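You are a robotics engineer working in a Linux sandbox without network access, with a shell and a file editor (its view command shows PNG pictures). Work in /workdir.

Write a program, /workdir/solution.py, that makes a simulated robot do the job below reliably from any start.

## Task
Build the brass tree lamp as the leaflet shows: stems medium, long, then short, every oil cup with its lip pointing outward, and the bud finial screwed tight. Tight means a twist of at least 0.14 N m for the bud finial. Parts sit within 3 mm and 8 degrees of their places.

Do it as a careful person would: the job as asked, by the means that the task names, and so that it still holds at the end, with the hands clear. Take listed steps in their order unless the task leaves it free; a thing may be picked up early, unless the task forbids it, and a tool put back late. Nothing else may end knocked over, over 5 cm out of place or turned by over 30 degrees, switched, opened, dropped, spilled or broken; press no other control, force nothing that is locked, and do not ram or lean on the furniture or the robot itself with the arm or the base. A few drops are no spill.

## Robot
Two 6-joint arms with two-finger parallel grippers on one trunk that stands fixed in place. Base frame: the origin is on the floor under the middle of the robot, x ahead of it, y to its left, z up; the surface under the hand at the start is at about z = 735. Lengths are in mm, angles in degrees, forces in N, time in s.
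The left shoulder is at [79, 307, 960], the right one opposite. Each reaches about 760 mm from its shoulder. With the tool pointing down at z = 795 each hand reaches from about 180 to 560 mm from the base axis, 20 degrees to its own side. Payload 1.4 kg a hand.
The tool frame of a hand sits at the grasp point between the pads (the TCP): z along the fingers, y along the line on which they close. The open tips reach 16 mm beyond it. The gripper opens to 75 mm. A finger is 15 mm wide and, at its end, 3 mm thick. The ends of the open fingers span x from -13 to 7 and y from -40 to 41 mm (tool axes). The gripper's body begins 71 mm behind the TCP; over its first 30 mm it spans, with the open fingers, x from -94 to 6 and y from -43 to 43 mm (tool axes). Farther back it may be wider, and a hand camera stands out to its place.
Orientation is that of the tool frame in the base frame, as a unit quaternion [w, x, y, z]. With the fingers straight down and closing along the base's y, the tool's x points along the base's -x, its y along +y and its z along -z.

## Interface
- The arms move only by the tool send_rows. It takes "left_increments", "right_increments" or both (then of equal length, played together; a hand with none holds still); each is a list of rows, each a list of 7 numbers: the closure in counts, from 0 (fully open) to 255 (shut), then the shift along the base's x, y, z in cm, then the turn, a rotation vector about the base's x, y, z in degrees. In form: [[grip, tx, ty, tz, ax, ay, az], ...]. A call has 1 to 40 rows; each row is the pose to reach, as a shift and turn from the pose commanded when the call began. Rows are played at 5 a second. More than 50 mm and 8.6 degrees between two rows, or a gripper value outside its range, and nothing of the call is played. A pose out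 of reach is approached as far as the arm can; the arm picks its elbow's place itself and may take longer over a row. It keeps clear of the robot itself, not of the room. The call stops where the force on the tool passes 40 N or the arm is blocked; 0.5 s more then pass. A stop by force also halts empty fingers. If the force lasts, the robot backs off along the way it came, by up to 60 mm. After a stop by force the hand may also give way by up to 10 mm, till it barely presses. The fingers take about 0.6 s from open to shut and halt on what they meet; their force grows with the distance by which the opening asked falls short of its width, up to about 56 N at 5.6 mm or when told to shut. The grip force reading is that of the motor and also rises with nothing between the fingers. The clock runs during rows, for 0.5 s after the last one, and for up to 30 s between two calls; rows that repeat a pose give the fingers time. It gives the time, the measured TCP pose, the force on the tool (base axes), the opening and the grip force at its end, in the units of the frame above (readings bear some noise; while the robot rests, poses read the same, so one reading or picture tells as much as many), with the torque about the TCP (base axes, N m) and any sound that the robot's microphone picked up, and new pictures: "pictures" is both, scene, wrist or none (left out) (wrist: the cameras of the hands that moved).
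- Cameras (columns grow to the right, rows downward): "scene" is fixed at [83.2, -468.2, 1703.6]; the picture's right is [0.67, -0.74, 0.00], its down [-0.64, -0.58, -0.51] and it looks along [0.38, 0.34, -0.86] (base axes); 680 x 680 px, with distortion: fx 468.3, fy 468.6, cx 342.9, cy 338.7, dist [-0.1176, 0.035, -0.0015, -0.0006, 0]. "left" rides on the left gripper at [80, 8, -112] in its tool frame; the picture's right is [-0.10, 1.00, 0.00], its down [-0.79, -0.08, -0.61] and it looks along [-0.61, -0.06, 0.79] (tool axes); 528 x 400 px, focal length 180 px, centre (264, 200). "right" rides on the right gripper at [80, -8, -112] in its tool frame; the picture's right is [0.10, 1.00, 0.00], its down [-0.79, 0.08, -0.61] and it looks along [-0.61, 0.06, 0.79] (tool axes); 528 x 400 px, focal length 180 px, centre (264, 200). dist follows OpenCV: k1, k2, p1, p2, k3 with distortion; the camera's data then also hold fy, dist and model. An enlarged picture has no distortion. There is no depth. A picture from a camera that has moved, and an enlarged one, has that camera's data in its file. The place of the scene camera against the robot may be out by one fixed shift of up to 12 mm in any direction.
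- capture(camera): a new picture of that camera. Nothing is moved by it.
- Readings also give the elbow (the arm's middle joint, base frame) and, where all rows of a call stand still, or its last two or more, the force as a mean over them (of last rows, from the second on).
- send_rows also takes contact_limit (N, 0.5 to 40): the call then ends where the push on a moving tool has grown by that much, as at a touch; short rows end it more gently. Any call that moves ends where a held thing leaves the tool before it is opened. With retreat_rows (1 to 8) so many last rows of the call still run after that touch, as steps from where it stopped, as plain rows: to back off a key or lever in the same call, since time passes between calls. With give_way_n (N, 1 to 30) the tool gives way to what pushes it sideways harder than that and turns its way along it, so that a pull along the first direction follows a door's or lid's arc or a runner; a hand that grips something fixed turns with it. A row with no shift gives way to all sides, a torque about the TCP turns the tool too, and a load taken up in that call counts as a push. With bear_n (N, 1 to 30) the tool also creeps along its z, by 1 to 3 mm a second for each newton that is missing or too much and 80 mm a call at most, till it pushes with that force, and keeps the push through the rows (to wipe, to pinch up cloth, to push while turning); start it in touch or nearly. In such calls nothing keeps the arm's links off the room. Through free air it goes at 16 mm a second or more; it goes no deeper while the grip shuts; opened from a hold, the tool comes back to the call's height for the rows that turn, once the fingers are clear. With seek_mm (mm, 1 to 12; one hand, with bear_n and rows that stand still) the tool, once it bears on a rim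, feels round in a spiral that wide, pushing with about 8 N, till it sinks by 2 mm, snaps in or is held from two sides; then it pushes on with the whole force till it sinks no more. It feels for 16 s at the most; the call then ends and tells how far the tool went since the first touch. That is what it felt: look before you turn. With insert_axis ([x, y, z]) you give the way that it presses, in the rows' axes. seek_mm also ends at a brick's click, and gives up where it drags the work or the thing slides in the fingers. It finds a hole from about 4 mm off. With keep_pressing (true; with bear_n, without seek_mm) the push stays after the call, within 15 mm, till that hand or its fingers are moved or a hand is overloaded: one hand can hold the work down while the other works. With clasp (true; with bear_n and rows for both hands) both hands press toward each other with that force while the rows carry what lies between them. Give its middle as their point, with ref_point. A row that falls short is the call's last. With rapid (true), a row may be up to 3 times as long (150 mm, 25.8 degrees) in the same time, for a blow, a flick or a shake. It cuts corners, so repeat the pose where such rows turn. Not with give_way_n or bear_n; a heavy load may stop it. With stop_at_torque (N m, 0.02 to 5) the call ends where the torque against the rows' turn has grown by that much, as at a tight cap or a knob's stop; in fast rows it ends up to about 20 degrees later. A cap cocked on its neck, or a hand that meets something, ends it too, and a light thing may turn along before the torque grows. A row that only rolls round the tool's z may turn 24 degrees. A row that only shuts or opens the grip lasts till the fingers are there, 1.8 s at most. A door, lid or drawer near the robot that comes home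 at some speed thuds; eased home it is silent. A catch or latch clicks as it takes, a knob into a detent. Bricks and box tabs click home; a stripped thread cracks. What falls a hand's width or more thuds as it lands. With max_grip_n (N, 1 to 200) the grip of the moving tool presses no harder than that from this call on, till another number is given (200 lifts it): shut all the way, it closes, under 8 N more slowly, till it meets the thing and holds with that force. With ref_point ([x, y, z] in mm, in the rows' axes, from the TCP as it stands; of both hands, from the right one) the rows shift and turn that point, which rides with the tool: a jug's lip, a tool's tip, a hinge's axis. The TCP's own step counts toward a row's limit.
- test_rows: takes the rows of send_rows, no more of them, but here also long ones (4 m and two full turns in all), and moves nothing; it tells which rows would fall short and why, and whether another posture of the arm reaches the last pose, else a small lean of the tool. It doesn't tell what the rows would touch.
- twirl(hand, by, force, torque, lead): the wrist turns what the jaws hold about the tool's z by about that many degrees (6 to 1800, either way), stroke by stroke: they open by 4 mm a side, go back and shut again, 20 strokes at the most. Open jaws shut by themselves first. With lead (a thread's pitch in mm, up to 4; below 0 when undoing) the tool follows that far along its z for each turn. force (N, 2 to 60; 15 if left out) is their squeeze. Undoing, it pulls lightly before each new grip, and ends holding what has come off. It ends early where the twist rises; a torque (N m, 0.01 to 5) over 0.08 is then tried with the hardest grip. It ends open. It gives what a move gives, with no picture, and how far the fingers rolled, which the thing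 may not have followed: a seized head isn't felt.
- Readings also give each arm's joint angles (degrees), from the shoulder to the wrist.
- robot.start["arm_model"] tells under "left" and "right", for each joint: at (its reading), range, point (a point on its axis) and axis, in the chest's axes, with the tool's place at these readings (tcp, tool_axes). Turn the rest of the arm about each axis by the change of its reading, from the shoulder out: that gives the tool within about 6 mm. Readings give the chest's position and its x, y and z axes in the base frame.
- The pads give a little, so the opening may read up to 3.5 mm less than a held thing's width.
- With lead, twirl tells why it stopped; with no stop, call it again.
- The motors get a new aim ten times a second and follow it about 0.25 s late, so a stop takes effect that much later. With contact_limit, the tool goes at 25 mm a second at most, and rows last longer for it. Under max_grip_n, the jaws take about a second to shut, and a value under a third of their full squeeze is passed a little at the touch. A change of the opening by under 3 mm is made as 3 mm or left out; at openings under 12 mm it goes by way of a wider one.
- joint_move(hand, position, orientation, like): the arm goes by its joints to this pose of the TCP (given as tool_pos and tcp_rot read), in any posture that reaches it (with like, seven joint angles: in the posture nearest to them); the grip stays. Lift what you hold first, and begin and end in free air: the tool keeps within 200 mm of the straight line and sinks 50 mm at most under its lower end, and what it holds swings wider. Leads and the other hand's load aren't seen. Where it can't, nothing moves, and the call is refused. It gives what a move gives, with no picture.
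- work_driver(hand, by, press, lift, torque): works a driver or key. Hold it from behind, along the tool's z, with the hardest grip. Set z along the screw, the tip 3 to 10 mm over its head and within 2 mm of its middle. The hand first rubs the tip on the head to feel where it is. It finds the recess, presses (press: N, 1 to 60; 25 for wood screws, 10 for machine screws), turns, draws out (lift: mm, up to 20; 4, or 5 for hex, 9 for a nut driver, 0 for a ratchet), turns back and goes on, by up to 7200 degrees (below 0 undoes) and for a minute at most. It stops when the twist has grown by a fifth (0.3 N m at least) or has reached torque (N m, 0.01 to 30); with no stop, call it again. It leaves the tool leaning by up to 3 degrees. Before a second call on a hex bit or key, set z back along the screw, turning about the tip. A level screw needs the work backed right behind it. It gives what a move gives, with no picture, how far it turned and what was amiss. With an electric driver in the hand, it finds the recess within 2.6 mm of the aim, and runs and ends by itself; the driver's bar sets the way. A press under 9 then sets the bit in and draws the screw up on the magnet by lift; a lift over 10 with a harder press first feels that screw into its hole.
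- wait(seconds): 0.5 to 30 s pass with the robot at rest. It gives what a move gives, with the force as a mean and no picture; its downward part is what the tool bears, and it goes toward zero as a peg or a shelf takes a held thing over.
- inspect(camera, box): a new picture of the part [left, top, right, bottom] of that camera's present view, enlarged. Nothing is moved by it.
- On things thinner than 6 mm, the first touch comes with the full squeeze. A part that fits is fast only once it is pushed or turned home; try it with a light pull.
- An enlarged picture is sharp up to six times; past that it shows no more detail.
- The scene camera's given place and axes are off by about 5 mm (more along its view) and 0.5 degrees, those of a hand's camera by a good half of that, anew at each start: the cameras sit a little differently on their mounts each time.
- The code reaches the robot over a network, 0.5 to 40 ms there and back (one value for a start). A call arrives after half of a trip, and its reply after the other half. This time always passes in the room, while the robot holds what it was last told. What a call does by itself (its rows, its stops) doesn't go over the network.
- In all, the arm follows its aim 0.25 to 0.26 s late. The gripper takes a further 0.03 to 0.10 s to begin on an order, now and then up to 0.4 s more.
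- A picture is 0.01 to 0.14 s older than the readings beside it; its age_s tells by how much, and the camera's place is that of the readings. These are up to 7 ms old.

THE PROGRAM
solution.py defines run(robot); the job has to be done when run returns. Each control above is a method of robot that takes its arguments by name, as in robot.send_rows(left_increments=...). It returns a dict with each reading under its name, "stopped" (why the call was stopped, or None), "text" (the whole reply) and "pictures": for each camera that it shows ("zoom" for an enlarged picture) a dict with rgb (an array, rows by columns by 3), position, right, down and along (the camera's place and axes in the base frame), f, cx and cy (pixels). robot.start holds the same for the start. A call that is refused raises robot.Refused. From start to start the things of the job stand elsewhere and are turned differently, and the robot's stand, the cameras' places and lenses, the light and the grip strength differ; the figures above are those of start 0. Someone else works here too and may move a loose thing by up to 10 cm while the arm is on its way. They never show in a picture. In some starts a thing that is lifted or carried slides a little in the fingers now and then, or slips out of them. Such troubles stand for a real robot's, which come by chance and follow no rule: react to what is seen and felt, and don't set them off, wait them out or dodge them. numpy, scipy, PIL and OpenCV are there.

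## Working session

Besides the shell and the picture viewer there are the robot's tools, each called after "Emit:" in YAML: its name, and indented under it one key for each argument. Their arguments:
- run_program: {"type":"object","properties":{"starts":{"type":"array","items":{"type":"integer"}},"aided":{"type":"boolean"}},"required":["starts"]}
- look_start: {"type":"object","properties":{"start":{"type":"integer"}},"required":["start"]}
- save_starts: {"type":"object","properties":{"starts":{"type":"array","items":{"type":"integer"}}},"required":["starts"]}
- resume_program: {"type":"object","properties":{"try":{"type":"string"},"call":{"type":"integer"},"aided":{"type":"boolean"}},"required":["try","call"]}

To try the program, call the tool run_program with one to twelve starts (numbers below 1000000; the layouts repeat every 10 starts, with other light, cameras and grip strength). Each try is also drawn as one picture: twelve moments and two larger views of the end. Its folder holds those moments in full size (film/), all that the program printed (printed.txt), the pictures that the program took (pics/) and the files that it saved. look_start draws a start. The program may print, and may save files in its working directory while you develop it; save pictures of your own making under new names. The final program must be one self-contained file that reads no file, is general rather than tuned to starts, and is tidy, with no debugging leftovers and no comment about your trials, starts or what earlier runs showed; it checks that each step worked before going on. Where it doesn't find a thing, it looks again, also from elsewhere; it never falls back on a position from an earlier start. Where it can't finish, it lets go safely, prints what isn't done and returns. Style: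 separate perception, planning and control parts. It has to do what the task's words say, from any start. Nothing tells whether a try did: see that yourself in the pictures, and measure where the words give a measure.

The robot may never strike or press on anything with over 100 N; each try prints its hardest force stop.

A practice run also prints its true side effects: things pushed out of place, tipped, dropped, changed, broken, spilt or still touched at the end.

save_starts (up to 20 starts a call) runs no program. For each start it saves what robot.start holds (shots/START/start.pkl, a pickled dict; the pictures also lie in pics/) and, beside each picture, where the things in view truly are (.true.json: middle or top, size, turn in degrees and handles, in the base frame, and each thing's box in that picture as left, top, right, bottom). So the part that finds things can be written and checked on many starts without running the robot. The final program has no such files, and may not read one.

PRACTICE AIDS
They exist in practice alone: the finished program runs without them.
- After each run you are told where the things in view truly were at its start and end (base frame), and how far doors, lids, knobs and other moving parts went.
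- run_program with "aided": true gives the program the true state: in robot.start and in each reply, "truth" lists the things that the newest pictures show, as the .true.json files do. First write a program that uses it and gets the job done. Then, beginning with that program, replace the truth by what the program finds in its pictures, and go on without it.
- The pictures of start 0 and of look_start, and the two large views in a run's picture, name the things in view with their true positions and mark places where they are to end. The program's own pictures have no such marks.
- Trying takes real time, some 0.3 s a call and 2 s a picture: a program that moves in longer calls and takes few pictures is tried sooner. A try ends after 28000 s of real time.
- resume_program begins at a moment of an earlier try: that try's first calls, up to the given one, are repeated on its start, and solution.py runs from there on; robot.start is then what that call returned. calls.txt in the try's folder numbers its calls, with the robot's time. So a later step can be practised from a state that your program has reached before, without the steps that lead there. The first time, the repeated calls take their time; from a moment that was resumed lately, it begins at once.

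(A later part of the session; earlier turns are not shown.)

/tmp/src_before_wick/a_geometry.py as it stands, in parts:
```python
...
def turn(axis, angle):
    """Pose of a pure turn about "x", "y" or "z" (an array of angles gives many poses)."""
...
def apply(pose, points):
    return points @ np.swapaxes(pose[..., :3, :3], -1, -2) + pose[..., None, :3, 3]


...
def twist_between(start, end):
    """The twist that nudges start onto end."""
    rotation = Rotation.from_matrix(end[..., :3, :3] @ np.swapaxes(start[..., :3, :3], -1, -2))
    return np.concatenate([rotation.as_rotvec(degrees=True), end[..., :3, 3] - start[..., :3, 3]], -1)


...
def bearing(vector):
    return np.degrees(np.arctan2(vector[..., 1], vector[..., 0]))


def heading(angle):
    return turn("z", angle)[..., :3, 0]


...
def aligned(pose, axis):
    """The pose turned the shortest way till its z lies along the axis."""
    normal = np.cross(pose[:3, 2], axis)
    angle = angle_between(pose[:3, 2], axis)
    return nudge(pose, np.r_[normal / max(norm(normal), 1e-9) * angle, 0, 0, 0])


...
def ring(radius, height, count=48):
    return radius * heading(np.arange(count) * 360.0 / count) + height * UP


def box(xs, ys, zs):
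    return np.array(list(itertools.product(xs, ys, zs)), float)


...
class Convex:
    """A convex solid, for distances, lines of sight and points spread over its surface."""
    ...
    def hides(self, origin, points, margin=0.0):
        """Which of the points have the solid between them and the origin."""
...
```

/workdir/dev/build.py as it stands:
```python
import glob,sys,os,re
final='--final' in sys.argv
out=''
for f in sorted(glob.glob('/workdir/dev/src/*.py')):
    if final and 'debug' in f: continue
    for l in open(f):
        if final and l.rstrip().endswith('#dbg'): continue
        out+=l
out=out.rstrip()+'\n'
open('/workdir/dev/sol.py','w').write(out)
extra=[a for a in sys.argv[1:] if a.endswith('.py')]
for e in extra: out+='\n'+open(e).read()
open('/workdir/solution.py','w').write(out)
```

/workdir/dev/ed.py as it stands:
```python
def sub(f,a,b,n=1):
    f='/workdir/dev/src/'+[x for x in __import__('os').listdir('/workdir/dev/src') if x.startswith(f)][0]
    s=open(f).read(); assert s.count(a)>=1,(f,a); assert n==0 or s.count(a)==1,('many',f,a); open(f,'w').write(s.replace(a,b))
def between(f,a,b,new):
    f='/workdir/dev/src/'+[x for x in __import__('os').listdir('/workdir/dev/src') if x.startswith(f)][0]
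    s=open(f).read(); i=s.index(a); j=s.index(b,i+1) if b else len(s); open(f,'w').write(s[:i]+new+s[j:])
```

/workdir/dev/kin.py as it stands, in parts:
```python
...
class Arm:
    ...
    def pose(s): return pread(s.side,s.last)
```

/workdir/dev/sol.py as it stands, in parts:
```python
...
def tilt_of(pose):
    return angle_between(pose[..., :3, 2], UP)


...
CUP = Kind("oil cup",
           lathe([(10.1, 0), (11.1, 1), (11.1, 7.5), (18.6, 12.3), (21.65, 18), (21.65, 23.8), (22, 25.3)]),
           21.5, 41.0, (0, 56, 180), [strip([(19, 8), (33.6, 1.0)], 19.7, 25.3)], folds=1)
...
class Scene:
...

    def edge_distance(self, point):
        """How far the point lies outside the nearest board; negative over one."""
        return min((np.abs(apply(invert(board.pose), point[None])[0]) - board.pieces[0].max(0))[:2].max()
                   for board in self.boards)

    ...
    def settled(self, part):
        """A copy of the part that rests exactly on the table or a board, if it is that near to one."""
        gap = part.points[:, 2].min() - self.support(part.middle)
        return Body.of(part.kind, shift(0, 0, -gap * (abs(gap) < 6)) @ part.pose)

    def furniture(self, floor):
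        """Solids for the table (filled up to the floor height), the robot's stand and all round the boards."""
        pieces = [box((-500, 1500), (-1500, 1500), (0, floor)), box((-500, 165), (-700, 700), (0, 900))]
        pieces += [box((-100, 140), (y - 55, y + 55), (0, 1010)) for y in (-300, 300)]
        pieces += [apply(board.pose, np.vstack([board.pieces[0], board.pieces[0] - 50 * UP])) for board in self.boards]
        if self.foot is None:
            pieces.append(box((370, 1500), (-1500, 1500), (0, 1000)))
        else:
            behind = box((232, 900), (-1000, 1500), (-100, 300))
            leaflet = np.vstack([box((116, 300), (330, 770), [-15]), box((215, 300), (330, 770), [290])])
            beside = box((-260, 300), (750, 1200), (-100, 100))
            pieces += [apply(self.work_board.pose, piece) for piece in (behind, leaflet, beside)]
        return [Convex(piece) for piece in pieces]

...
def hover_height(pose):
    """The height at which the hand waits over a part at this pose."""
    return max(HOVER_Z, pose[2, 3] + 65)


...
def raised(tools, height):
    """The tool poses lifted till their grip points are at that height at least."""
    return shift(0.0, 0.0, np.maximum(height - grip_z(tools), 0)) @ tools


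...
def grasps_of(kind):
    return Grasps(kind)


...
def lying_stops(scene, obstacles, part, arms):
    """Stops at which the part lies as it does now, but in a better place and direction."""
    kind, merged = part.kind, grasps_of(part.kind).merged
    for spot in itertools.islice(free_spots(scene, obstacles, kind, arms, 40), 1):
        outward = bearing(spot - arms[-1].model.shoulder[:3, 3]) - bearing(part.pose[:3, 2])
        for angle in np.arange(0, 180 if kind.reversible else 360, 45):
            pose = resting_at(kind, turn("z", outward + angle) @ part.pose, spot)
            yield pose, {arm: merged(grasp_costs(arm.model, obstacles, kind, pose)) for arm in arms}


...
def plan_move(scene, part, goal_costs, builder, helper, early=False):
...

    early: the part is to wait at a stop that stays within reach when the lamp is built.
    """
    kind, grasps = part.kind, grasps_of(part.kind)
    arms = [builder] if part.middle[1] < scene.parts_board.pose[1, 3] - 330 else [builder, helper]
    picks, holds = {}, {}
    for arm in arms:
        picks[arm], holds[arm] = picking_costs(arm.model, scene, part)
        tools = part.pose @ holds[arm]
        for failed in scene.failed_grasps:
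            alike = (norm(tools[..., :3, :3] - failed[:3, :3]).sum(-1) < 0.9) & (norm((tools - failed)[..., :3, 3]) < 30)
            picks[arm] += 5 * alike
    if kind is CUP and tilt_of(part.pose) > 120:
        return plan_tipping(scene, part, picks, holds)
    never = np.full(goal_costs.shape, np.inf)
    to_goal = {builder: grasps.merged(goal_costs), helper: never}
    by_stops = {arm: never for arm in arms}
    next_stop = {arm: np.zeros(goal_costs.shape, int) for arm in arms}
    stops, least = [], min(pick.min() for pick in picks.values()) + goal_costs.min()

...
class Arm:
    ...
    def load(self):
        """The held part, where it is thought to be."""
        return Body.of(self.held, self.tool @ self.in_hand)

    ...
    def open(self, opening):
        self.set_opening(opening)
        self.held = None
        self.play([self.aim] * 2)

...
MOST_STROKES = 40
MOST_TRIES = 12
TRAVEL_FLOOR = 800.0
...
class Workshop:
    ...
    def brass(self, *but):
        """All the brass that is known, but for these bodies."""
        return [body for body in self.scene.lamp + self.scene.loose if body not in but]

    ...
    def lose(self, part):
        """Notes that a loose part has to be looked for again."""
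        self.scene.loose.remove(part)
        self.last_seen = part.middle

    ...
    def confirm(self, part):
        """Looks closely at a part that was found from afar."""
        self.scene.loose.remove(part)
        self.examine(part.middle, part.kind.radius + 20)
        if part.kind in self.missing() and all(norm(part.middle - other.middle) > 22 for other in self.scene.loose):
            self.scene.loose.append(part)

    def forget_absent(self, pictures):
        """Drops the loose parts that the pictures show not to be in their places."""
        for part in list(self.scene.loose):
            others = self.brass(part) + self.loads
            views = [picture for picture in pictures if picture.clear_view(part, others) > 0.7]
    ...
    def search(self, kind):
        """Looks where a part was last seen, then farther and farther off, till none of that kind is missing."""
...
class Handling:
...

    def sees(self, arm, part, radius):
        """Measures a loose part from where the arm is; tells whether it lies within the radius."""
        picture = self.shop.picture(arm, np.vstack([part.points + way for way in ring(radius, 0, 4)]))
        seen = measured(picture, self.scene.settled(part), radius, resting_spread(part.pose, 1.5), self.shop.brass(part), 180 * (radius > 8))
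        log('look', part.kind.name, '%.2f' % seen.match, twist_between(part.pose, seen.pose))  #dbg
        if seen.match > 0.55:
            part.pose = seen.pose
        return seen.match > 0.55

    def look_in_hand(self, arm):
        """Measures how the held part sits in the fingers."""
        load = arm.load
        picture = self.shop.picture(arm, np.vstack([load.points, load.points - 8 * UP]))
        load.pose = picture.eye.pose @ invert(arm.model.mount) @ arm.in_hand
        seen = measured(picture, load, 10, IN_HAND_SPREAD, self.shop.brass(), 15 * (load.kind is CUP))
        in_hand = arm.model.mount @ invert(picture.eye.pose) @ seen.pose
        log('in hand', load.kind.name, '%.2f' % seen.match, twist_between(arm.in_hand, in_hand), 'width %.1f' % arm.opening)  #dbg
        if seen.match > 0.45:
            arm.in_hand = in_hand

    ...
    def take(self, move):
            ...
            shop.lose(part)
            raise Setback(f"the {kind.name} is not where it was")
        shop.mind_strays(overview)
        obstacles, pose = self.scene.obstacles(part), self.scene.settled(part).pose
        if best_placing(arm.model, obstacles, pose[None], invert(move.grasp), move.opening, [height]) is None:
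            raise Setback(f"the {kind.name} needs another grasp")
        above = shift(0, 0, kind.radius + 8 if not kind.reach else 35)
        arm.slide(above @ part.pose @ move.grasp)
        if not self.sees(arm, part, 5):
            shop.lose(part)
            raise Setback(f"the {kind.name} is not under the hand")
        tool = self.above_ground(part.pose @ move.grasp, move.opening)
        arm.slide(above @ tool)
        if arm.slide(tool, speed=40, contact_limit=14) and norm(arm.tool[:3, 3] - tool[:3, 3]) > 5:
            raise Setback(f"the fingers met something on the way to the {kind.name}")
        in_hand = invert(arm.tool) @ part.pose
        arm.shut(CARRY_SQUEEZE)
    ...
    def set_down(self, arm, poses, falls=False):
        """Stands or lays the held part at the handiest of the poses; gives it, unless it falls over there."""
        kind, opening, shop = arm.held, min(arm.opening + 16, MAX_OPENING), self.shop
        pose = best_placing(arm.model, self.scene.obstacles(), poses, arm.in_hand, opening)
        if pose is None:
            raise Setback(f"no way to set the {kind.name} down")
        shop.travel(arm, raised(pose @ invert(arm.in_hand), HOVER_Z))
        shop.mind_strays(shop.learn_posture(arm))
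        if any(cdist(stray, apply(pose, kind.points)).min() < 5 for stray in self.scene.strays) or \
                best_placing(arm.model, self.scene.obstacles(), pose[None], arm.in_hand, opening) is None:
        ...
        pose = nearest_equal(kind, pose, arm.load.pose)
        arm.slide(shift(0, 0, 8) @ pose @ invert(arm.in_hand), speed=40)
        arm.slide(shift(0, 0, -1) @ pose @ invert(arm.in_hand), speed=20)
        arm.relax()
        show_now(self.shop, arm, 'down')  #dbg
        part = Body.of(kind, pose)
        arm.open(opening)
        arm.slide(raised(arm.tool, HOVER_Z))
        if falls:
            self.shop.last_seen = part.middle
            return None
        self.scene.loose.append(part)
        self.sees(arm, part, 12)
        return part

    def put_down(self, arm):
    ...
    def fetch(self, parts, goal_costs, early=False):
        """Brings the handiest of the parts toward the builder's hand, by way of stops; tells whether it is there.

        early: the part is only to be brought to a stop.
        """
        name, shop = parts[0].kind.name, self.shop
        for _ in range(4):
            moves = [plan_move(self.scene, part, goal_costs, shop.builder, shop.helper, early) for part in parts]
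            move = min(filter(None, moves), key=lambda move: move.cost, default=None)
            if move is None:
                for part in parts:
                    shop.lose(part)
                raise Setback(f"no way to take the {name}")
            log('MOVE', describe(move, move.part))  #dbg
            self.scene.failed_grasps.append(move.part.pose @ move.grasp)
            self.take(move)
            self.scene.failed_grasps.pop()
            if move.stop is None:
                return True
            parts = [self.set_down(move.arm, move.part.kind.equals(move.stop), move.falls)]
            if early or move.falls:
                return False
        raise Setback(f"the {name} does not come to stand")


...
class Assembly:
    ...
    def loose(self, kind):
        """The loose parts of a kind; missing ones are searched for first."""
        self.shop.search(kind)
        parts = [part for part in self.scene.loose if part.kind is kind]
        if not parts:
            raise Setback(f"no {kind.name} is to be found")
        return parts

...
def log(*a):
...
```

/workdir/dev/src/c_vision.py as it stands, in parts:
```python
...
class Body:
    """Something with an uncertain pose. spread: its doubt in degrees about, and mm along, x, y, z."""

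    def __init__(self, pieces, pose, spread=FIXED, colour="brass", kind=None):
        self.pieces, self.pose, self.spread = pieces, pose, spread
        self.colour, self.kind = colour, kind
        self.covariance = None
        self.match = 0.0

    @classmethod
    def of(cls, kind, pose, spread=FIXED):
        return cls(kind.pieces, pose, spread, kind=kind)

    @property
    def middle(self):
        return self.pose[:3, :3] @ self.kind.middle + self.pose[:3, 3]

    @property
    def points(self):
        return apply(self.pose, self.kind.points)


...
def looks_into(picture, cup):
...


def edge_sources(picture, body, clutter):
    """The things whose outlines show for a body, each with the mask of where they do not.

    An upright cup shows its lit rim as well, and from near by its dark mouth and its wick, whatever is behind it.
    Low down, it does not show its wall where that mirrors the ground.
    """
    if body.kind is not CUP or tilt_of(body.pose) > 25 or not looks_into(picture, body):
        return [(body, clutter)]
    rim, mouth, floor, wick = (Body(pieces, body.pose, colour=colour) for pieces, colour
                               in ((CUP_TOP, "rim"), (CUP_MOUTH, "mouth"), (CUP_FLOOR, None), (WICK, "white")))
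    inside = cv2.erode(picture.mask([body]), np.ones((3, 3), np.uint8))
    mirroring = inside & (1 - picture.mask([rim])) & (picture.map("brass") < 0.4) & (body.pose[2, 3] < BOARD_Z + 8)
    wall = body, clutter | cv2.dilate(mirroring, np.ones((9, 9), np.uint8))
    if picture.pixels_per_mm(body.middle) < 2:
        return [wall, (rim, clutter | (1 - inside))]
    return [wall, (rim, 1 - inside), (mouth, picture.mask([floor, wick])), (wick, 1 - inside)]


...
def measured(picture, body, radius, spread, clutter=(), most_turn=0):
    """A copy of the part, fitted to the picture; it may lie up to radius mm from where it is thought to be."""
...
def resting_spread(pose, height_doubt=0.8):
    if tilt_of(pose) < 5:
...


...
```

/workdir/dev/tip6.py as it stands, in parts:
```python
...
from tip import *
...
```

View /workdir/view/a.png

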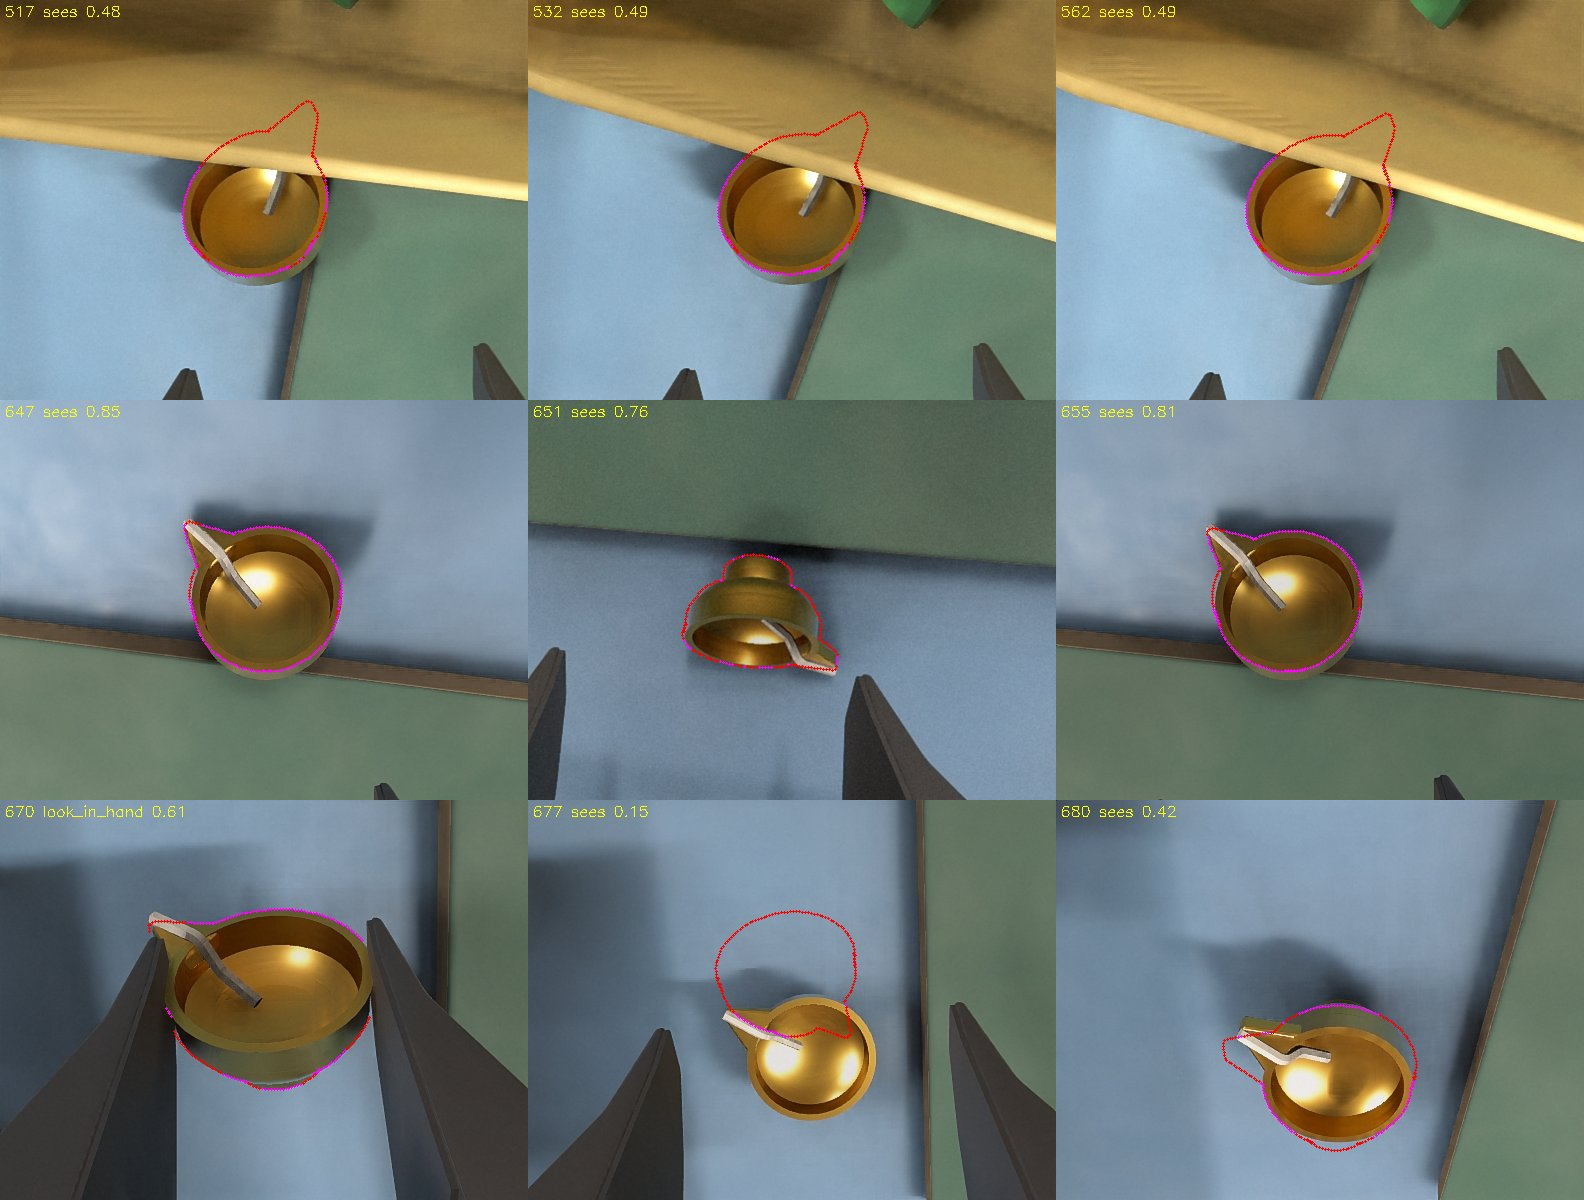

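```bash
cd /workdir; sed -n 331,600p dev/src/c_vision.py; python3 - <<'E'
import json,glob
f=sorted(glob.glob('/workdir/shots/2/pics/*scene*.true.json')+glob.glob('/workdir/shots/2/*/*.true.json'))
for g in f:
    for t in json.load(open(g)) if isinstance(json.load(open(g)),list) else json.load(open(g)).get('things',[]):
        if 'basket' in t['name']: print(t)
E
```

```text
def track(picture, body, radius, clutter, most_turn):
    """Fits one body that is known to within radius mm, and to within most_turn degrees about its axis."""
    way = image_shift(picture, body, radius, clutter)
    ray = body.middle + way - picture.eye.pose[:3, 3]
    stiff = ray / np.square(body.spread[3:])
    body.pose = shift(way - ray * (stiff @ way) / (stiff @ ray)) @ body.pose
    if most_turn and body.kind.reach:
        body.pose = body.pose @ best_turn([picture], body, clutter, most_turn)
    for _ in range(2 if most_turn and body.kind is CUP else 0):
        fit([picture], [body], (12, 8, 4), clutter)
        body.pose = body.pose @ best_turn([picture], body, clutter, most_turn)
    fit([picture], [body], (12, 8, 6, 4, 3, 3), clutter)


def measured(picture, body, radius, spread, clutter=(), most_turn=0):
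    """A copy of the part, fitted to the picture; it may lie up to radius mm from where it is thought to be."""
    copies = []
    for way, share in [(np.zeros(3), 1.0)] + [(way, 0.4) for way in ring(radius * 0.6, 0, 5)]:
        copied = Body.of(body.kind, shift(way) @ body.pose, spread)
        track(picture, copied, radius * share, clutter, most_turn)
        copied.match *= min(1.0, brass_share([picture], copied) / 0.7)
        copies.append(copied)
        if copied.match > 0.7:
            break
    best = max(copies, key=lambda copied: copied.match + 0.04 * (copied is copies[0]))
    if not body.kind.folds:
        best.pose = make_pose(aligned(body.pose, best.pose[:3, 2])[:3, :3], best.pose[:3, 3])
    return best


def find_mount(picture, opening):
    """Fits the picture's camera, given in the tool frame, to the fingers that it shows."""
    tips, roots = (Body([apply(finger, piece) for finger in finger_poses(opening) for piece in pieces],
                        np.eye(4), colour="dark") for pieces in (FINGER_PIECES[:2], FINGER_PIECES[2:]))
    picture.eye.pose = shift(-image_shift(picture, tips, 9.0, [roots])) @ picture.eye.pose
    fit([picture], [tips], (12, 8, 6, 4, 3, 3), [roots])
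    return tips.match


def board_body(size, pose, spread=FIXED):
    return Body([box((-size[0] / 2, size[0] / 2), (-size[1] / 2, size[1] / 2), [0])], pose, spread, "green")


def find_board(picture, size, near_y):
    """Looks for a green board of that size in the table's half round near_y; gives its rough pose."""
    cell = 4.0
    xs, ys = np.arange(150, 850, cell), np.arange(near_y - 450, near_y + 450, cell)
    ground = box(xs, ys, [BOARD_Z])
    pixels = picture.project(ground)[0].reshape(len(xs), len(ys), 2)
    green = picture.sample(picture.map("green"), pixels)
    seen = picture.shows(ground).reshape(green.shape)
    brass = picture.sample(picture.map("brass"), pixels) > 0.6
    evidence = (np.clip((green - 0.6) * 4, -1, 1) * (seen & ~brass)).astype(np.float32)
    half = int(max(size) / 2 / cell) + 12
    offsets = box(np.arange(-half, half + 1), np.arange(-half, half + 1), [0]) * cell
    evidence = cv2.copyMakeBorder(evidence, half, half, half, half, cv2.BORDER_CONSTANT, value=0)
    best = (-np.inf,)
    for yaw in np.arange(-21, 22, 3.0):
        outside = (np.abs(apply(turn("z", -yaw), offsets)[:, :2]) - np.divide(size, 2)).max(1)
        template = np.select([outside < 0, outside < 25], [1, -1], 0).reshape(2 * half + 1, -1)
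        _, score, _, (j, i) = cv2.minMaxLoc(cv2.matchTemplate(evidence, template.astype(np.float32), cv2.TM_CCORR))
        best = max(best, (score * cell ** 2 / np.prod(size), xs[i], ys[j], yaw))
    score, x, y, yaw = best
    return shift(x, y, BOARD_Z) @ turn("z", yaw) if score > 0.35 else None


def board_shift(picture, body, radius):
    """The level shift, up to radius mm, that best lays the lowest ring of a round body on brass."""
    steps = np.arange(-radius, radius + 1, 5.0)
    shifts, size = box(steps, steps, [0]), body.kind.corners[:, 0].max()
    inner, outer = (picture.sample(picture.map("brass"), picture.project(
        shifts[:, None] + apply(body.pose, ring(size + gap, 5, 24)))[0]).mean(1) for gap in (-8, 8))
    return shifts[np.argmax(inner - outer)]


def seek_foot(picture, pose, radius, parts):
    """The lamp foot, found within the radius of the pose, and the parts on it, moved along."""
    foot = Body.of(FOOT, pose, (0, 0, 0, 20, 20, 0))
    way = shift(board_shift(picture, foot, radius))
    foot.pose, parts = way @ pose, [Body.of(part.kind, way @ part.pose) for part in parts]
    fit([picture], [foot], (6, 4, 3), parts)
    return foot, parts


def resting_attitudes(kind, tilt):
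    """The attitudes in which to look for a part that rests at this tilt."""
    for azimuth in np.arange(0, 180 if kind.reversible else 360, 15 if kind is CUP else 22.5) if tilt % 180 else [0]:
        step = 45 if tilt % 180 else 7.5 if kind.reach else 15
        for roll in np.arange(0, 360 / kind.folds, step) if kind.folds else [0]:
            on_lip = kind is CUP and tilt % 180 and roll == 0
            yield turn("z", azimuth) @ turn("y", TILT_ON_LIP if on_lip else tilt) @ turn("z", roll)


def resting_spread(pose, height_doubt=0.8):
    if tilt_of(pose) < 5:
        return 0.3, 0.3, 10, 8, 8, height_doubt
    return ((3, 3) if tilt_of(pose) > 165 else (10, 10)) + (10, 8, 8, height_doubt + 0.7)


class Blob:
    """A patch of brass pixels. unseen: the mask of the picture's pixels that tell nothing."""

    def __init__(self, picture, mask, unseen):
        self.picture, self.mask, self.unseen = picture, mask, unseen
        self.pixels = np.argwhere(mask)[:, ::-1]
        self.centre = self.pixels.mean(0)
        self.spot = picture.on_plane(self.centre, BOARD_Z + 8)
        self.scale = picture.pixels_per_mm(self.spot)
        self.area = len(self.pixels) / self.scale ** 2
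        self.cut = np.count_nonzero(cv2.dilate(mask, np.ones((7, 7), np.uint8)) & unseen) / np.sqrt(len(self.pixels))

    def covered(self, mask):
        return mask[self.pixels[:, 1], self.pixels[:, 0]].mean()

    def guesses(self, kind, tilt, support):
        """Poses in which such a part would look most like the blob, as (score, Body), the best first."""
        picture, zoom = self.picture, min(1.0, 0.9 / self.scale)
        half = int((kind.radius * 1.5 + 8) * self.scale * zoom)
        slack = int(np.ptp(self.pixels, axis=0).max() * zoom / 2)
        crop, size = np.c_[np.eye(2) * zoom, half + slack - self.centre * zoom], (2 * (half + slack),) * 2
        brass = cv2.warpAffine(self.mask.astype(np.float32), crop, size)
        seen = cv2.warpAffine(1 - 0.8 * self.unseen.astype(np.float32), crop, size, borderValue=0.2)
        canvas = Picture(np.zeros((2 * half, 2 * half), np.uint8), picture.focal * zoom,
                         (picture.centre - self.centre) * zoom + half, picture.eye)
        rim = np.ones((2 * int(4 * self.scale * zoom) + 1,) * 2, np.uint8)
        guesses, floor = [], support(self.spot)
        for attitude in resting_attitudes(kind, tilt):
            middle = attitude[:3, :3] @ kind.middle
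            height = middle[2] - (kind.corners @ attitude[2, :3]).min()
            body = Body.of(kind, shift(picture.on_plane(self.centre, floor + height) - middle) @ attitude, resting_spread(attitude))
            mask = canvas.mask([body])
            inside, whole, around = (cv2.matchTemplate(image, template.astype(np.float32), cv2.TM_CCORR) for image, template
                                     in ((brass, mask), (seen, mask), (brass, cv2.dilate(mask, rim) - mask)))
            _, score, _, place = cv2.minMaxLoc(inside / (whole + around + 0.15 * (brass.sum() - inside) + 1))
            pixel = self.centre + (np.array(place) - slack) / zoom
            height += support(picture.on_plane(pixel, BOARD_Z + height))
            body.pose = shift(picture.on_plane(pixel, height) - middle) @ attitude
            guesses.append((score, body))
        return sorted(guesses, key=lambda guess: -guess[0])


def brass_blobs(picture, unseen, explained, zone):
    """The blobs of a part's size that lie in the zone and that the explained bodies do not account for."""
    unseen = unseen | cv2.dilate(picture.mask(explained), np.ones((9, 9), np.uint8))
    brass = cv2.morphologyEx((picture.map("brass") > 0.45).astype(np.uint8), cv2.MORPH_CLOSE, np.ones((5, 5), np.uint8))
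    brass = cv2.morphologyEx(brass & (1 - unseen), cv2.MORPH_OPEN, np.ones((3, 3), np.uint8))
    count, labels, stats, _ = cv2.connectedComponentsWithStats(brass)
    blobs = [Blob(picture, (labels == label).astype(np.uint8), unseen)
             for label in range(1, count) if stats[label, cv2.CC_STAT_AREA] > 60]
    return [blob for blob in blobs if zone.distance(blob.spot) < 0 and 350 < blob.area < 14000
            and norm(blob.spot - picture.eye.pose[:3, 3]) < 500]


def brass_share(pictures, body):
    """The share of the body's visible bulk that looks like brass."""
    inner = body.middle + (body.points - body.middle) * (1.0 if body.kind.reach else 0.7)
    values = []
    for picture in pictures:
        points = inner[picture.shows(inner)]
        if len(points):
            values.extend(picture.sample(picture.map("brass"), picture.project(points)[0])[:, 0] > 0.4)
    return np.mean(values) if values else 0.0


def wick_scores(picture, cup, ways):
    """How plainly a white line shows where the cup has its wick, after each of the shifts."""
    if not looks_into(picture, cup):
        return np.zeros(len(ways))
    pixels = picture.project(ways[:, None] + apply(cup.pose, WICK_LINE))[0]
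    across = np.gradient(pixels, axis=1)[..., ::-1] * [1, -1]
    across *= 3.5 * picture.pixels_per_mm(cup.middle) / (norm(across)[..., None] + 1e-6)
    middle, left, right = (picture.sample(picture.map("white"), pixels + side * across) for side in (0, 1, -1))
    return (middle - np.maximum(left, right)).mean(1)


def lacks_wick(pictures, cup):
    """How surely, from 0 to 1, the pictures that look into the cup show no wick where it should be."""
    scores = [wick_scores(picture, cup, ways_across(picture, 0.8, 3)[0]).max()
              for picture in pictures if looks_into(picture, cup)]
    return np.clip(1.3 - 4 * max(scores, default=0.25), 0, 1)


def cup_likeness(picture, cup, clutter):
    """How well the outline and the wick of a cup lie on the picture, give or take a small shift."""
    _, pixels, normals = picture.outline(cup, clutter)
    if len(pixels) < 10:
        return 0.0
    ways, step = ways_across(picture, 6, 13)[0], 1.2 * picture.pixels_per_mm(cup.middle) * normals
    shifts = picture.project(cup.middle + ways)[0] - picture.project(cup.middle)[0]
    inner, outer = (picture.sample(picture.map("brass"), shifts[:, None] + pixels + side * step) for side in (-1, 1))
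    return ((inner - outer).clip(-0.5, 0.5).mean(1) + 0.3 * wick_scores(picture, cup, ways)).max()


def likely_poses(pictures, blob, kinds, known, support):
    """A few Bodies that look like the blob. A tipped cup's pose shows less in the blob's shape than in its edges."""
    guesses, clutters = [], [picture.mask(known) for picture in pictures]
    for kind, tilt in [(kind, tilt) for kind in kinds for tilt in kind.tilts]:
        if blob.area > (1400 if kind.reach else 0):
            options, slanting = blob.guesses(kind, tilt, support), bool(tilt % 180)
            if kind is CUP and slanting and options[0][0] > 0.6:
                options = [(options[0][0], cup) for _, cup in options]
                options.sort(key=lambda option: -sum(map(cup_likeness, pictures, [option[1]] * len(pictures), clutters)))
            guesses += options[:(1, 2, 4, 5)[2 * slanting + bool(kind.folds)]]
    top = max([score for score, _ in guesses], default=0)
    return [body for score, body in guesses if score > max(top - 0.2, 0.45)]


def explain_blob(pictures, blob, kinds, known, support):
    """The parts that could explain a blob, fitted to all the pictures; the best match first."""
    bodies = likely_poses(pictures, blob, kinds, known, support)
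    for body in bodies:
        views = [picture.loosened(1.2) for picture in pictures if picture.shows(body.points[::8]).any()]
        fit(views, [body], (10, 6, 4), known)
        if body.kind is CUP:
            body.pose = body.pose @ best_turn(views, body, known, 180 if tilt_of(body.pose) < 12 else 30)
        fit(views, [body], (4, 3, 2), known)
        body.match *= min(1.0, brass_share(views, body) / 0.8) * blob.covered(blob.picture.mask([body])) ** 0.15
        body.match -= 0.09 * (tilt_of(body.pose) > 12) + 0.15 * (body.kind is CUP and lacks_wick(views, body))
    return sorted((body for body in bodies if body.match > 0.45), key=lambda body: -body.match)


def find_parts(pictures, wanted, known, ignored, support, zone):
    """Finds loose parts; gives for each the Bodies that it might be, the likeliest first.

    wanted: their kinds, one entry for each part; known: brass that is accounted for; ignored: Bodies whose
    pixels do not count; support(point): the height of the surface there; zone: the Convex that parts lie in.
    """
    unseen = {picture: picture.mask(ignored) | picture.screened() for picture in pictures}
    findings = []
    for _ in range(2 * len(wanted) + 4):
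        explained = known + [bodies[0] for bodies in findings]
        blobs = [blob for picture in pictures for blob in brass_blobs(picture, unseen[picture], explained, zone)]
        if not blobs:
            break
        blob = max(blobs, key=lambda blob: np.sqrt(blob.scale) * blob.area ** 0.3 / (1 + 2 * blob.cut))
        bodies = explain_blob(pictures, blob, list(dict.fromkeys(wanted)), explained, support)
        if bodies and all(norm(bodies[0].middle - other[0].middle) > 22 for other in findings):
            findings.append(bodies)
        else:
            unseen[blob.picture] |= blob.mask
    return findings


def assign_kinds(findings, wanted):
    """One Body from each finding at the most, so that together they best make up the wanted kinds."""
    options = [[next((body for body in bodies if body.kind is kind), None) for kind in wanted] for bodies in findings]
    matches = np.array([[body.match if body else 0 for body in row] for row in options]).reshape(-1, len(wanted))
    return [options[i][j] for i, j in zip(*linear_sum_assignment(-matches ** 2)) if matches[i, j] > 0.5]


{'name': 'washing basket', 'centre': [420.0, 505.0, 780.0], 'size': [320.0, 250.0, 90.0], 'yaw': 0.0, 'tilt': 0, 'foot_top_z': [735.0, 825.0], 'box': [246, 77, 442, 256]}
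{'name': 'washing basket', 'centre': [420.0, 505.0, 780.0], 'size': [320.0, 250.0, 90.0], 'yaw': 0.0, 'tilt': 0, 'foot_top_z': [735.0, 825.0], 'box': [458, 175, 528, 262]}
{'name': 'washing basket', 'centre': [420.0, 505.0, 780.0], 'size': [320.0, 250.0, 90.0], 'yaw': 0.0, 'tilt': 0, 'foot_top_z': [735.0, 825.0], 'box': [57, 163, 217, 319]}
{'name': 'washing basket', 'centre': [420.0, 505.0, 780.0], 'size': [320.0, 250.0, 90.0], 'yaw': 0.0, 'tilt': 0, 'foot_top_z': [735.0, 825.0], 'box': [57, 163, 217, 319]}
```

```bash
cd /workdir/dev; cat ev.py | cut -c1-220; cat ld.py | head -20; cat v1.py
```

```text
"""ev.py [kindfilter] [run...]: errors of sight() against truth"""
from ld import *
from replay import Replay
import re
def load_case(f,R):
    class U(pickle.Unpickler):
        def persistent_load(s,i): return KINDS[i[1:]] if i[0]=='K' else R if i=='R' else globals()[i[1:]]
    n=int(re.findall(r'_(\d+)\.pkl',f)[0]); R.seek(n); obj,a,k=U(open(f,'rb')).load()
    for arm in obj.shop.arms: arm.reply=R.start
    return n,obj,a,k
def cases(run,name):
    R=Replay('/workdir/runs/'+run)
    for f in sorted(glob.glob(f'/workdir/cases/{run}/{name}_*.pkl'),key=lambda f:int(re.findall(r'_(\d+)\.pkl',f)[0])): yield (R,)+load_case(f,R)
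def truth_of(R,kind,near,n=None):
    T=[t for t in R.start['truth'] if NAMES.get(t['name']) is kind]
    return min(T,key=lambda t:norm(np.array(t['centre'])-near),default=None)
CENTRE={CUP:[5.7,0,13]}
if __name__=='__main__':
    flt=sys.argv[1]; E=[]; exec(os.environ.get('X',''),sys.modules['ld'].__dict__)
    for run in sys.argv[2:]:
        prev=None; last=-99
        for R,n,F,a,k in cases(run,'sight'):
            b=F.builder
            if len(a)>2 or flt not in b.held.name: continue
            if n-last<=6 and prev is not None: b.in_hand=prev
            load,seen=F.sight(*a,**k); prev=b.in_hand; first=n-last>6; last=n
            W=turn('z',-bearing(F.scene.foot.pose[:3,0]))[:3,:3]; sightline=W@(load.middle-b.model.camera(b.joints)[:3,3]); S=turn('z',-bearing(sightline))[:3,:3]
            foot=truth_of(R,FOOT,0) or truth_of(R,MEDIUM,0); axis=np.r_[foot['centre'][:2],0]
            mine=W@(apply(load.pose,np.array([CENTRE.get(b.held,b.held.middle)]))[0]-seen.pose[:3,3])
            z0=747 if a[0].kind is FOOT else F.scene.seat(a[0].kind)[2,3]
            t=truth_of(R,b.held,axis+[0,0,z0]+mine); true=np.array(t['centre'])-axis-[0,0,z0]
            if b.held is UPPER_CROWN: continue
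            e=S@(mine-true); E.append(np.r_[e,load.match*100,tilt_of(load.pose)-t['tilt']]); (first or os.environ.get('ALL')) and print(run[-2:],n,b.held.name[:6],'*' if first else ' ','side' if F.side_view else '    ','
    E=np.array(E); print('mean',E.mean(0),'sd',E.std(0),'max',np.abs(E).max(0))
import sys,io,contextlib,glob,os
sys.path.insert(0,'/workdir/dev')
src=open('/workdir/dev/sol.py').read(); exec(compile(src,'sol.py','exec'))
import json
def cam_pose(c): return make_pose(Rotation.from_matrix(np.array([c['right'],c['down'],c['along']]).T).as_matrix(),c['position'])
class FakeRobot:
    start={'right_tool_pos':0}
def state(run,n=None):
    f=sorted(glob.glob(run+'/ck/*.pkl'),key=lambda f:int(os.path.basename(f)[:-4]))[0] if n is None else f'{run}/ck/{n}.pkl'
    return restore(FakeRobot(),f)
def calls(run):
    out={}; f=open(run+'/calls.pkl','rb')
    try:
        while 1: c=pickle.load(f); out[c[0]]=c[1:]
    except EOFError: return out
def pic(A,f,side=None,opening=75.,spread=FIXED):
    c=json.load(open(f[:-4]+'.json')); P=cam_pose(c)
    arm=A.shop.builder if (side or ('left' if 'left' in f else 'right'))=='right' else A.shop.helper
    q=arm.model.read_joints(P@invert(arm.read_mount))
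    p=Picture(cv2.imread(f)[...,::-1].copy(),c['f'],(c['cx']-.5,c['cy']-.5),Body([],arm.model.camera(q),spread),[i for i in hand_shells(arm.model.tool(q),opening) if i[1] is not CAMERA],(),A.scene.ledges); p.joints=q; p.arm=arm
import inspect
src=open('/workdir/dev/sol.py').read()
def patch(name,a,b,cls=None):
    i=src.index(('    ' if cls else '')+'def '+name+'('); import re,textwrap
    j=re.search(r'\n\n(    def |\ndef |\nclass |\n# )',src[i:]).start()+i
    s=textwrap.dedent(src[i:j]); assert a in s,(name,a); g=sys.modules['ld'].__dict__; l={}
    exec(s.replace(a,b),g,l)
    if cls: setattr(g[cls],name,l[name])
    else: g[name]=l[name]
```

```bash
cd /workdir/dev; cat replay.py | cut -c1-200; ls ../cases ../cases/* | head -30; grep -ln "cases/" *.py *.sh
```

```text
"""Replays a recorded run with its own code and dumps the state at each sight/sees/look_in_hand. usage: replay.py run"""
import sys,os,glob,pickle,json,cv2,numpy as np
class End(BaseException): pass
class Replay:
    class Refused(Exception): pass
    def __init__(s,run,n=0):
        s.run=run; s.C={}; f=open(run+'/calls.pkl','rb')
        try:
            while 1: c=pickle.load(f); s.C[c[0]]=c
        except EOFError: pass
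        s.names=[l.split()[3] for l in open(run+'/calls.txt')]
        P=sorted((p for p in glob.glob(run+'/pics/*.png') if not os.path.basename(p).startswith('000')),key=lambda p:int(os.path.basename(p).split('_')[0]))
        s.P=dict(zip([i+1 for i,nm in enumerate(s.names) if nm in('inspect','capture')],P)); s.seek(n)
    def seek(s,n):
        s.n=n; k=max([k for k in s.C if k<=n],default=None); s.start=s.C[k][3] if k else None
    def nxt(s,name):
        s.n+=1
        if s.n>len(s.names) or s.names[s.n-1]!=name: raise End(s.n,name)
    def send_rows(s,**kw): s.nxt('send_rows'); return s.C[s.n][3]
    def shot(s): c=json.load(open(s.P[s.n][:-4]+'.json')); c['rgb']=cv2.imread(s.P[s.n])[...,::-1].copy(); return c
    def capture(s,camera): s.nxt('capture'); return {'text':'','pictures':{camera:s.shot()}}
    def inspect(s,camera,box): s.nxt('inspect'); return {'text':'','pictures':{'zoom':s.shot()}}
if __name__=='__main__':
    RUN=os.path.abspath(sys.argv[1]); out="/workdir/cases/"+os.path.basename(RUN); os.makedirs(out,exist_ok=True); os.chdir(out)
    exec(compile(open(RUN+"/solution.py").read(),'s.py','exec'))
    R=Replay(RUN); cks=sorted(int(os.path.basename(f)[:-4]) for f in glob.glob(RUN+'/ck/*.pkl'))
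    def hook(cls,name):
        old=getattr(cls,name)
        def new(self,*a,**k):
            with open(f'{out}/{name}_{R.n}.pkl','wb') as f: Pk(f).dump((self,a,k))
            return old(self,*a,**k)
        setattr(cls,name,new)
    hook(Fitting,'sight'); hook(Handling,'sees'); hook(Handling,'look_in_hand')
    spy=Spy.__new__(Spy); spy.Refused=R.Refused
    for nm in('send_rows','capture','inspect'): setattr(spy,nm,getattr(R,nm))
    def checkpoint(A,tag):
        if tag!='stroke' and R.n>first: raise End(R.n,'ck')
    for first in cks[1:]:
        R.seek(first); spy.start=R.start; A=restore(spy,f'{RUN}/ck/{first}.pkl')
        try: A.build()
        except End as e: print(first,e.args,end=' ',flush=True)
../cases:
018_start30
018_start31
018_start33
018_start34
018_start36
018_start38
019_start42
019_start43
019_start47
019_start48
019_start49

../cases/018_start30:
look_in_hand_116.pkl
look_in_hand_118.pkl
look_in_hand_153.pkl
look_in_hand_159.pkl
look_in_hand_176.pkl
look_in_hand_178.pkl
look_in_hand_210.pkl
look_in_hand_216.pkl
look_in_hand_234.pkl
look_in_hand_236.pkl
look_in_hand_287.pkl
look_in_hand_293.pkl
look_in_hand_311.pkl
look_in_hand_313.pkl
look_in_hand_345.pkl
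look_in_hand_350.pkl
ev.py
ev6.py
replay.py
wk0.py
```

```bash
cd /workdir; df -h /workdir | tail -1; (for r in 022_start53 022_start59 022_start62; do python3 dev/replay.py runs/$r; done > /tmp/rp1.txt 2>&1 &); for r in 022_start64 022_start66 022_start67; do python3 dev/replay.py runs/$r; done > /tmp/rp2.txt 2>&1; tail -c 600 /tmp/rp1.txt; echo; tail -c 600 /tmp/rp2.txt
```

```text
/dev/vda        252G  7.3G   74G   9% /
 in setting a cup on the three-armed crown: the oil cup is not where it was
517 (532, 'ck') Setback in setting a cup on the three-armed crown: the oil cup is not where it was
532 (547, 'ck') Setback in setting a cup on the three-armed crown: the oil cup is not where it was
547 (562, 'ck') 
numpy/linalg/_linalg.py:2431: RuntimeWarning: invalid value encountered in det
  r = _umath_linalg.det(a, signature=signature)
Setback in setting a cup on the three-armed crown: SVD did not converge
562 (583, 'ck') 
 (294, 'ck') 294 (353, 'ck') 353 (407, 'ck') 407 (439, 'ck') 439 (472, 'ck') 472 (523, 'ck') 523 (587, 'ck') 587 (643, 'ck') 643 (703, 'ck') Setback in fitting the bud finial: the bud finial is not where it was
703 (706, 'ck') 706 (749, 'ck') 756 (761, 'inspect') 761 (766, 'inspect') 766 (771, 'inspect') 771 (776, 'inspect') 776 (781, 'inspect') 781 (786, 'inspect') 786 (791, 'inspect') 791 (796, 'inspect') 796 (801, 'inspect') 801 (806, 'inspect') 806 (811, 'inspect') 811 (816, 'inspect') 816 (821, 'inspect') 821 (826, 'inspect') 826 (831, 'inspect') 831 (836, 'inspect') 836 (841, 'inspect') 
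```

```bash
cd /workdir/dev; cat p2.sh; cat > e58.py <<'E'
from ed import *
sub('c_','''    An upright cup shows its lit rim as well, and from near by its dark mouth and its wick, whatever is behind it.
''','''    A cup shows its lit rim as well, and from near by its dark mouth and its wick, whatever is behind it.
''')
sub('c_','if body.kind is not CUP or tilt_of(body.pose) > 25 or not looks_into(picture, body):','if body.kind is not CUP or not looks_into(picture, body):')
sub('c_','''def resting_spread(pose, height_doubt=0.8):
    if tilt_of(pose) < 5:
        return 0.3, 0.3, 10, 8, 8, height_doubt
    return ((3, 3) if tilt_of(pose) > 165 else (10, 10)) + (10, 8, 8, height_doubt + 0.7)
''','''def resting_spread(pose, height_doubt=0.8, tilt_doubt=10.0):
    if tilt_of(pose) < 5:
        return 0.3, 0.3, 10, 8, 8, height_doubt
    return (min(tilt_doubt, 3) if tilt_of(pose) > 165 else tilt_doubt,) * 2 + (10, 8, 8, height_doubt + 0.7)
''')
E
python3 e58.py; cd ..; python3 dev/build.py; cd dev; ./p2.sh tip6.py 2>&1 | tail -30 | cut -c1-170
```

```text
#!/bin/bash
cd /workdir/dev
python3 $1 0 > /tmp/p1.txt 2>&1 &
python3 $1 1 > /tmp/p2.txt 2>&1
wait; cat /tmp/p1.txt /tmp/p2.txt | cut -c1-170
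0:43 true 0.52 other None 
4:709 true 0.59 other t42 0.61 rot 17 axis 17
11:73 true 0.55 other None 
13:445 true 0.53 other None 
18:45 true 0.61 other t36 0.52 rot 84 axis 77
18:531 true 0.54 other None 
19:495 true 0.70 other t0 0.64 rot 56 axis 56
19:513 true 0.69 other t0 0.62 rot 56 axis 56
tipped 17 right 16 match 0.65 margin 0.13 min margin -0.02
upright 20 right 20 match 0.94 margin 0.18 min margin 0.12
time 112
11:82 true 0.70 other t0 0.62 rot 56 axis 56
14:43 true 0.60 other t40 0.54 rot 83 axis 76
18:525 true 0.68 other t43 0.66 rot 18 axis 16
u38 true 0.97 other t10 0.89 
tipped 16 right 16 match 0.68 margin 0.15 min margin 0.02
upright 21 right 21 match 0.94 margin 0.19 min margin 0.08
time 108
```

```bash
cd /workdir/dev; cat > e59.py <<'E'
from ed import *
sub('c_','''    A cup shows its lit rim as well,''','''    An upright cup shows its lit rim as well,''')
sub('c_','if body.kind is not CUP or not looks_into(picture, body):','if body.kind is not CUP or tilt_of(body.pose) > 25 or not looks_into(picture, body):')
between('g_','    def sees(self, arm, part, radius):','    def look_in_hand','''    def sees(self, arm, part, radius, least_match=0.55):
        """Measures a loose part from where the arm is; tells whether it lies within the radius.

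        One view tells little of its tilt, so that stays nearly as it was.
        """
        picture = self.shop.picture(arm, np.vstack([part.points + way for way in ring(radius, 0, 4)]))
        spread = resting_spread(part.pose, 1.5, 1.2 if part.kind is CUP else 3.0)
        seen = measured(picture, self.scene.settled(part), radius, spread, self.shop.brass(part), 180 * (radius > 8))
        log('look', part.kind.name, '%.2f' % seen.match, twist_between(part.pose, seen.pose))  #dbg
        if seen.match > least_match:
            part.pose = seen.pose
        return seen.match > least_match

''')
sub('g_','if not self.sees(arm, part, 5):','if not self.sees(arm, part, 5, least_match=0.4):')
sub('g_','''        """Stands or lays the held part at the handiest of the poses; gives it, unless it falls over there."""''','''        """Stands or lays the held part at the handiest of the poses; gives it, if it is then seen to rest so."""''')
sub('g_','''        if falls:
            self.shop.last_seen = part.middle
            return None
        self.scene.loose.append(part)
        self.sees(arm, part, 12)
        return part
''','''        self.scene.loose.append(part)
        if falls or not self.sees(arm, part, 12, least_match=0.5):
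            shop.lose(part)
            return None
        return part
''')
sub('g_','if early or move.falls:','if early or parts == [None]:')
sub('d_','''    def edge_distance(self, point):''','''    @property
    def basket(self):
        """The solid round what stands beside the parts board."""
        return Convex(apply(self.work_board.pose, box((-260, 300), (750, 1200), (-100, 100))))

    def edge_distance(self, point):''')
sub('d_','''            beside = box((-260, 300), (750, 1200), (-100, 100))
            pieces += [apply(self.work_board.pose, piece) for piece in (behind, leaflet, beside)]
''','''            pieces += [apply(self.work_board.pose, piece) for piece in (behind, leaflet)] + [self.basket.corners]
''')
sub('d_','''        tools = part.pose @ holds[arm]
        for failed in scene.failed_grasps:''','''        tools = part.pose @ holds[arm]
        cameras = (raised(tools, hover_height(part.pose)) @ arm.model.mount)[..., :3, 3]
        picks[arm] += 15 * scene.basket.hides(part.middle, cameras.reshape(-1, 3)).reshape(cameras.shape[:-1])
        for failed in scene.failed_grasps:''')
sub('d_','picks[arm] += 5 * alike','picks[arm] += 8 * alike')
sub('f_','MOST_TRIES = 12','MOST_TRIES = 20')
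E
python3 e59.py; cd ..; python3 dev/build.py; grep -n "class Convex" -A 32 dev/src/a_geometry.py
```

```text
157:class Convex:
158-    """A convex solid, for distances, lines of sight and points spread over its surface."""
159-
160-    def __init__(self, corners):
161-        self.corners = corners
162-        self.hull = ConvexHull(corners)
163-        self.planes = thinned(self.hull.equations, np.array([0.01, 0.01, 0.01, 0.1]))
164-
165-    def distance(self, points):
166-        """A lower bound of the distance from outside; negative inside."""
167-        heights = self.planes[:, :3] @ points.reshape(-1, 3).T + self.planes[:, 3:]
168-        return heights.max(0).reshape(points.shape[:-1])
169-
170-    def hides(self, origin, points, margin=0.0):
171-        """Which of the points have the solid between them and the origin."""
172-        rate = (points - origin) @ self.planes[:, :3].T
173-        room = margin - self.planes[:, 3] - self.planes[:, :3] @ origin
174-        reach = room / np.where(np.abs(rate) < 1e-9, 1e-9, rate)
175-        enters = np.where(rate < 0, reach, 0).max(1)
176-        leaves = np.where(rate >= 0, reach, 1).min(1)
177-        return enters < np.minimum(leaves, 1)
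178-
179-    def surface(self, spacing):
180-        points = []
181-        for a, b, c in self.corners[self.hull.simplices]:
182-            count = int(max(norm(a - b), norm(b - c), norm(c - a)) / spacing) + 2
183-            u, v = np.triu_indices(count)
184-            points.append(a + np.outer(count - 1 - v, b - a) / (count - 1) + np.outer(u, c - a) / (count - 1))
185-        return thinned(np.vstack([self.corners] + points), spacing)
186-
187-
188-class Shell:
189-    """The convex solids of one rigid thing, with a few points on their surfaces."""
```

```bash
cd /workdir/dev; cat > e60.py <<'E'
from ed import *
sub('g_','''            shop.lose(part)
            return None
        return part
''','''            shop.lose(part)
            shop.search(kind)
            return None
        return part
''')
sub('d_','''    """Stops at which the part lies as it does now, but in a better place and direction."""
    kind, merged = part.kind, grasps_of(part.kind).merged
''','''    """Stops at which the part lies as it does now, or flat if it is round, but in a better place and direction."""
    kind, merged = part.kind, grasps_of(part.kind).merged
    attitude = part.pose if kind.folds else aligned(part.pose, heading(bearing(part.pose[:3, 2])))
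''')
sub('d_','turn("z", outward + angle) @ part.pose, spot)','turn("z", outward + angle) @ attitude, spot)')
E
python3 e60.py; grep -n "def aligned" -A 8 src/a_geometry.py; cd ..; python3 dev/build.py; cat dev/ft.py; python3 dev/ft.py 022_start64 "lamp foot" | cut -c1-150 | tail -20
```

```text
109:def aligned(pose, axis):
110-    """The pose turned the shortest way till its z lies along the axis."""
111-    normal = np.cross(pose[:3, 2], axis)
112-    angle = angle_between(pose[:3, 2], axis)
113-    return nudge(pose, np.r_[normal / max(norm(normal), 1e-9) * angle, 0, 0, 0])
114-
115-
116-def tool_attitude(azimuth, pitch):
117-    """Fingers leaning by pitch from straight down toward the azimuth, closing level."""
import pickle,sys,numpy as np
run=sys.argv[1]; name=sys.argv[2]; f=open(f'/workdir/runs/{run}/calls.pkl','rb'); last=None
while True:
    try: n,nm,kw,r=pickle.load(f)
    except EOFError: break
    for t in r.get('truth',[]):
        if name in t['name']:
            c=(tuple(np.round(t['centre'],0)),round(t.get('turn',t.get('yaw',0))),round(t.get('tilt',0)))
            if c!=last: print(n,'%.0fs'%r['time'],c); last=c
1 2s ((np.float64(478.0), np.float64(-260.0), np.float64(863.0)), -90, 0)
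106 156s ((np.float64(485.0), np.float64(-259.0), np.float64(863.0)), -91, 0)
161 228s ((np.float64(486.0), np.float64(-259.0), np.float64(864.0)), -91, 0)
163 230s ((np.float64(485.0), np.float64(-259.0), np.float64(863.0)), -91, 0)
175 240s ((np.float64(486.0), np.float64(-259.0), np.float64(863.0)), -91, 0)
758 965s ((np.float64(485.0), np.float64(-259.0), np.float64(863.0)), -91, 0)
828 1140s ((np.float64(484.0), np.float64(-259.0), np.float64(863.0)), -91, 0)
834 1158s ((np.float64(484.0), np.float64(-260.0), np.float64(863.0)), -91, 0)
835 1160s ((np.float64(484.0), np.float64(-259.0), np.float64(863.0)), -91, 0)
838 1167s ((np.float64(484.0), np.float64(-260.0), np.float64(863.0)), -91, 0)
856 1205s ((np.float64(484.0), np.float64(-260.0), np.float64(863.0)), -92, 0)
```

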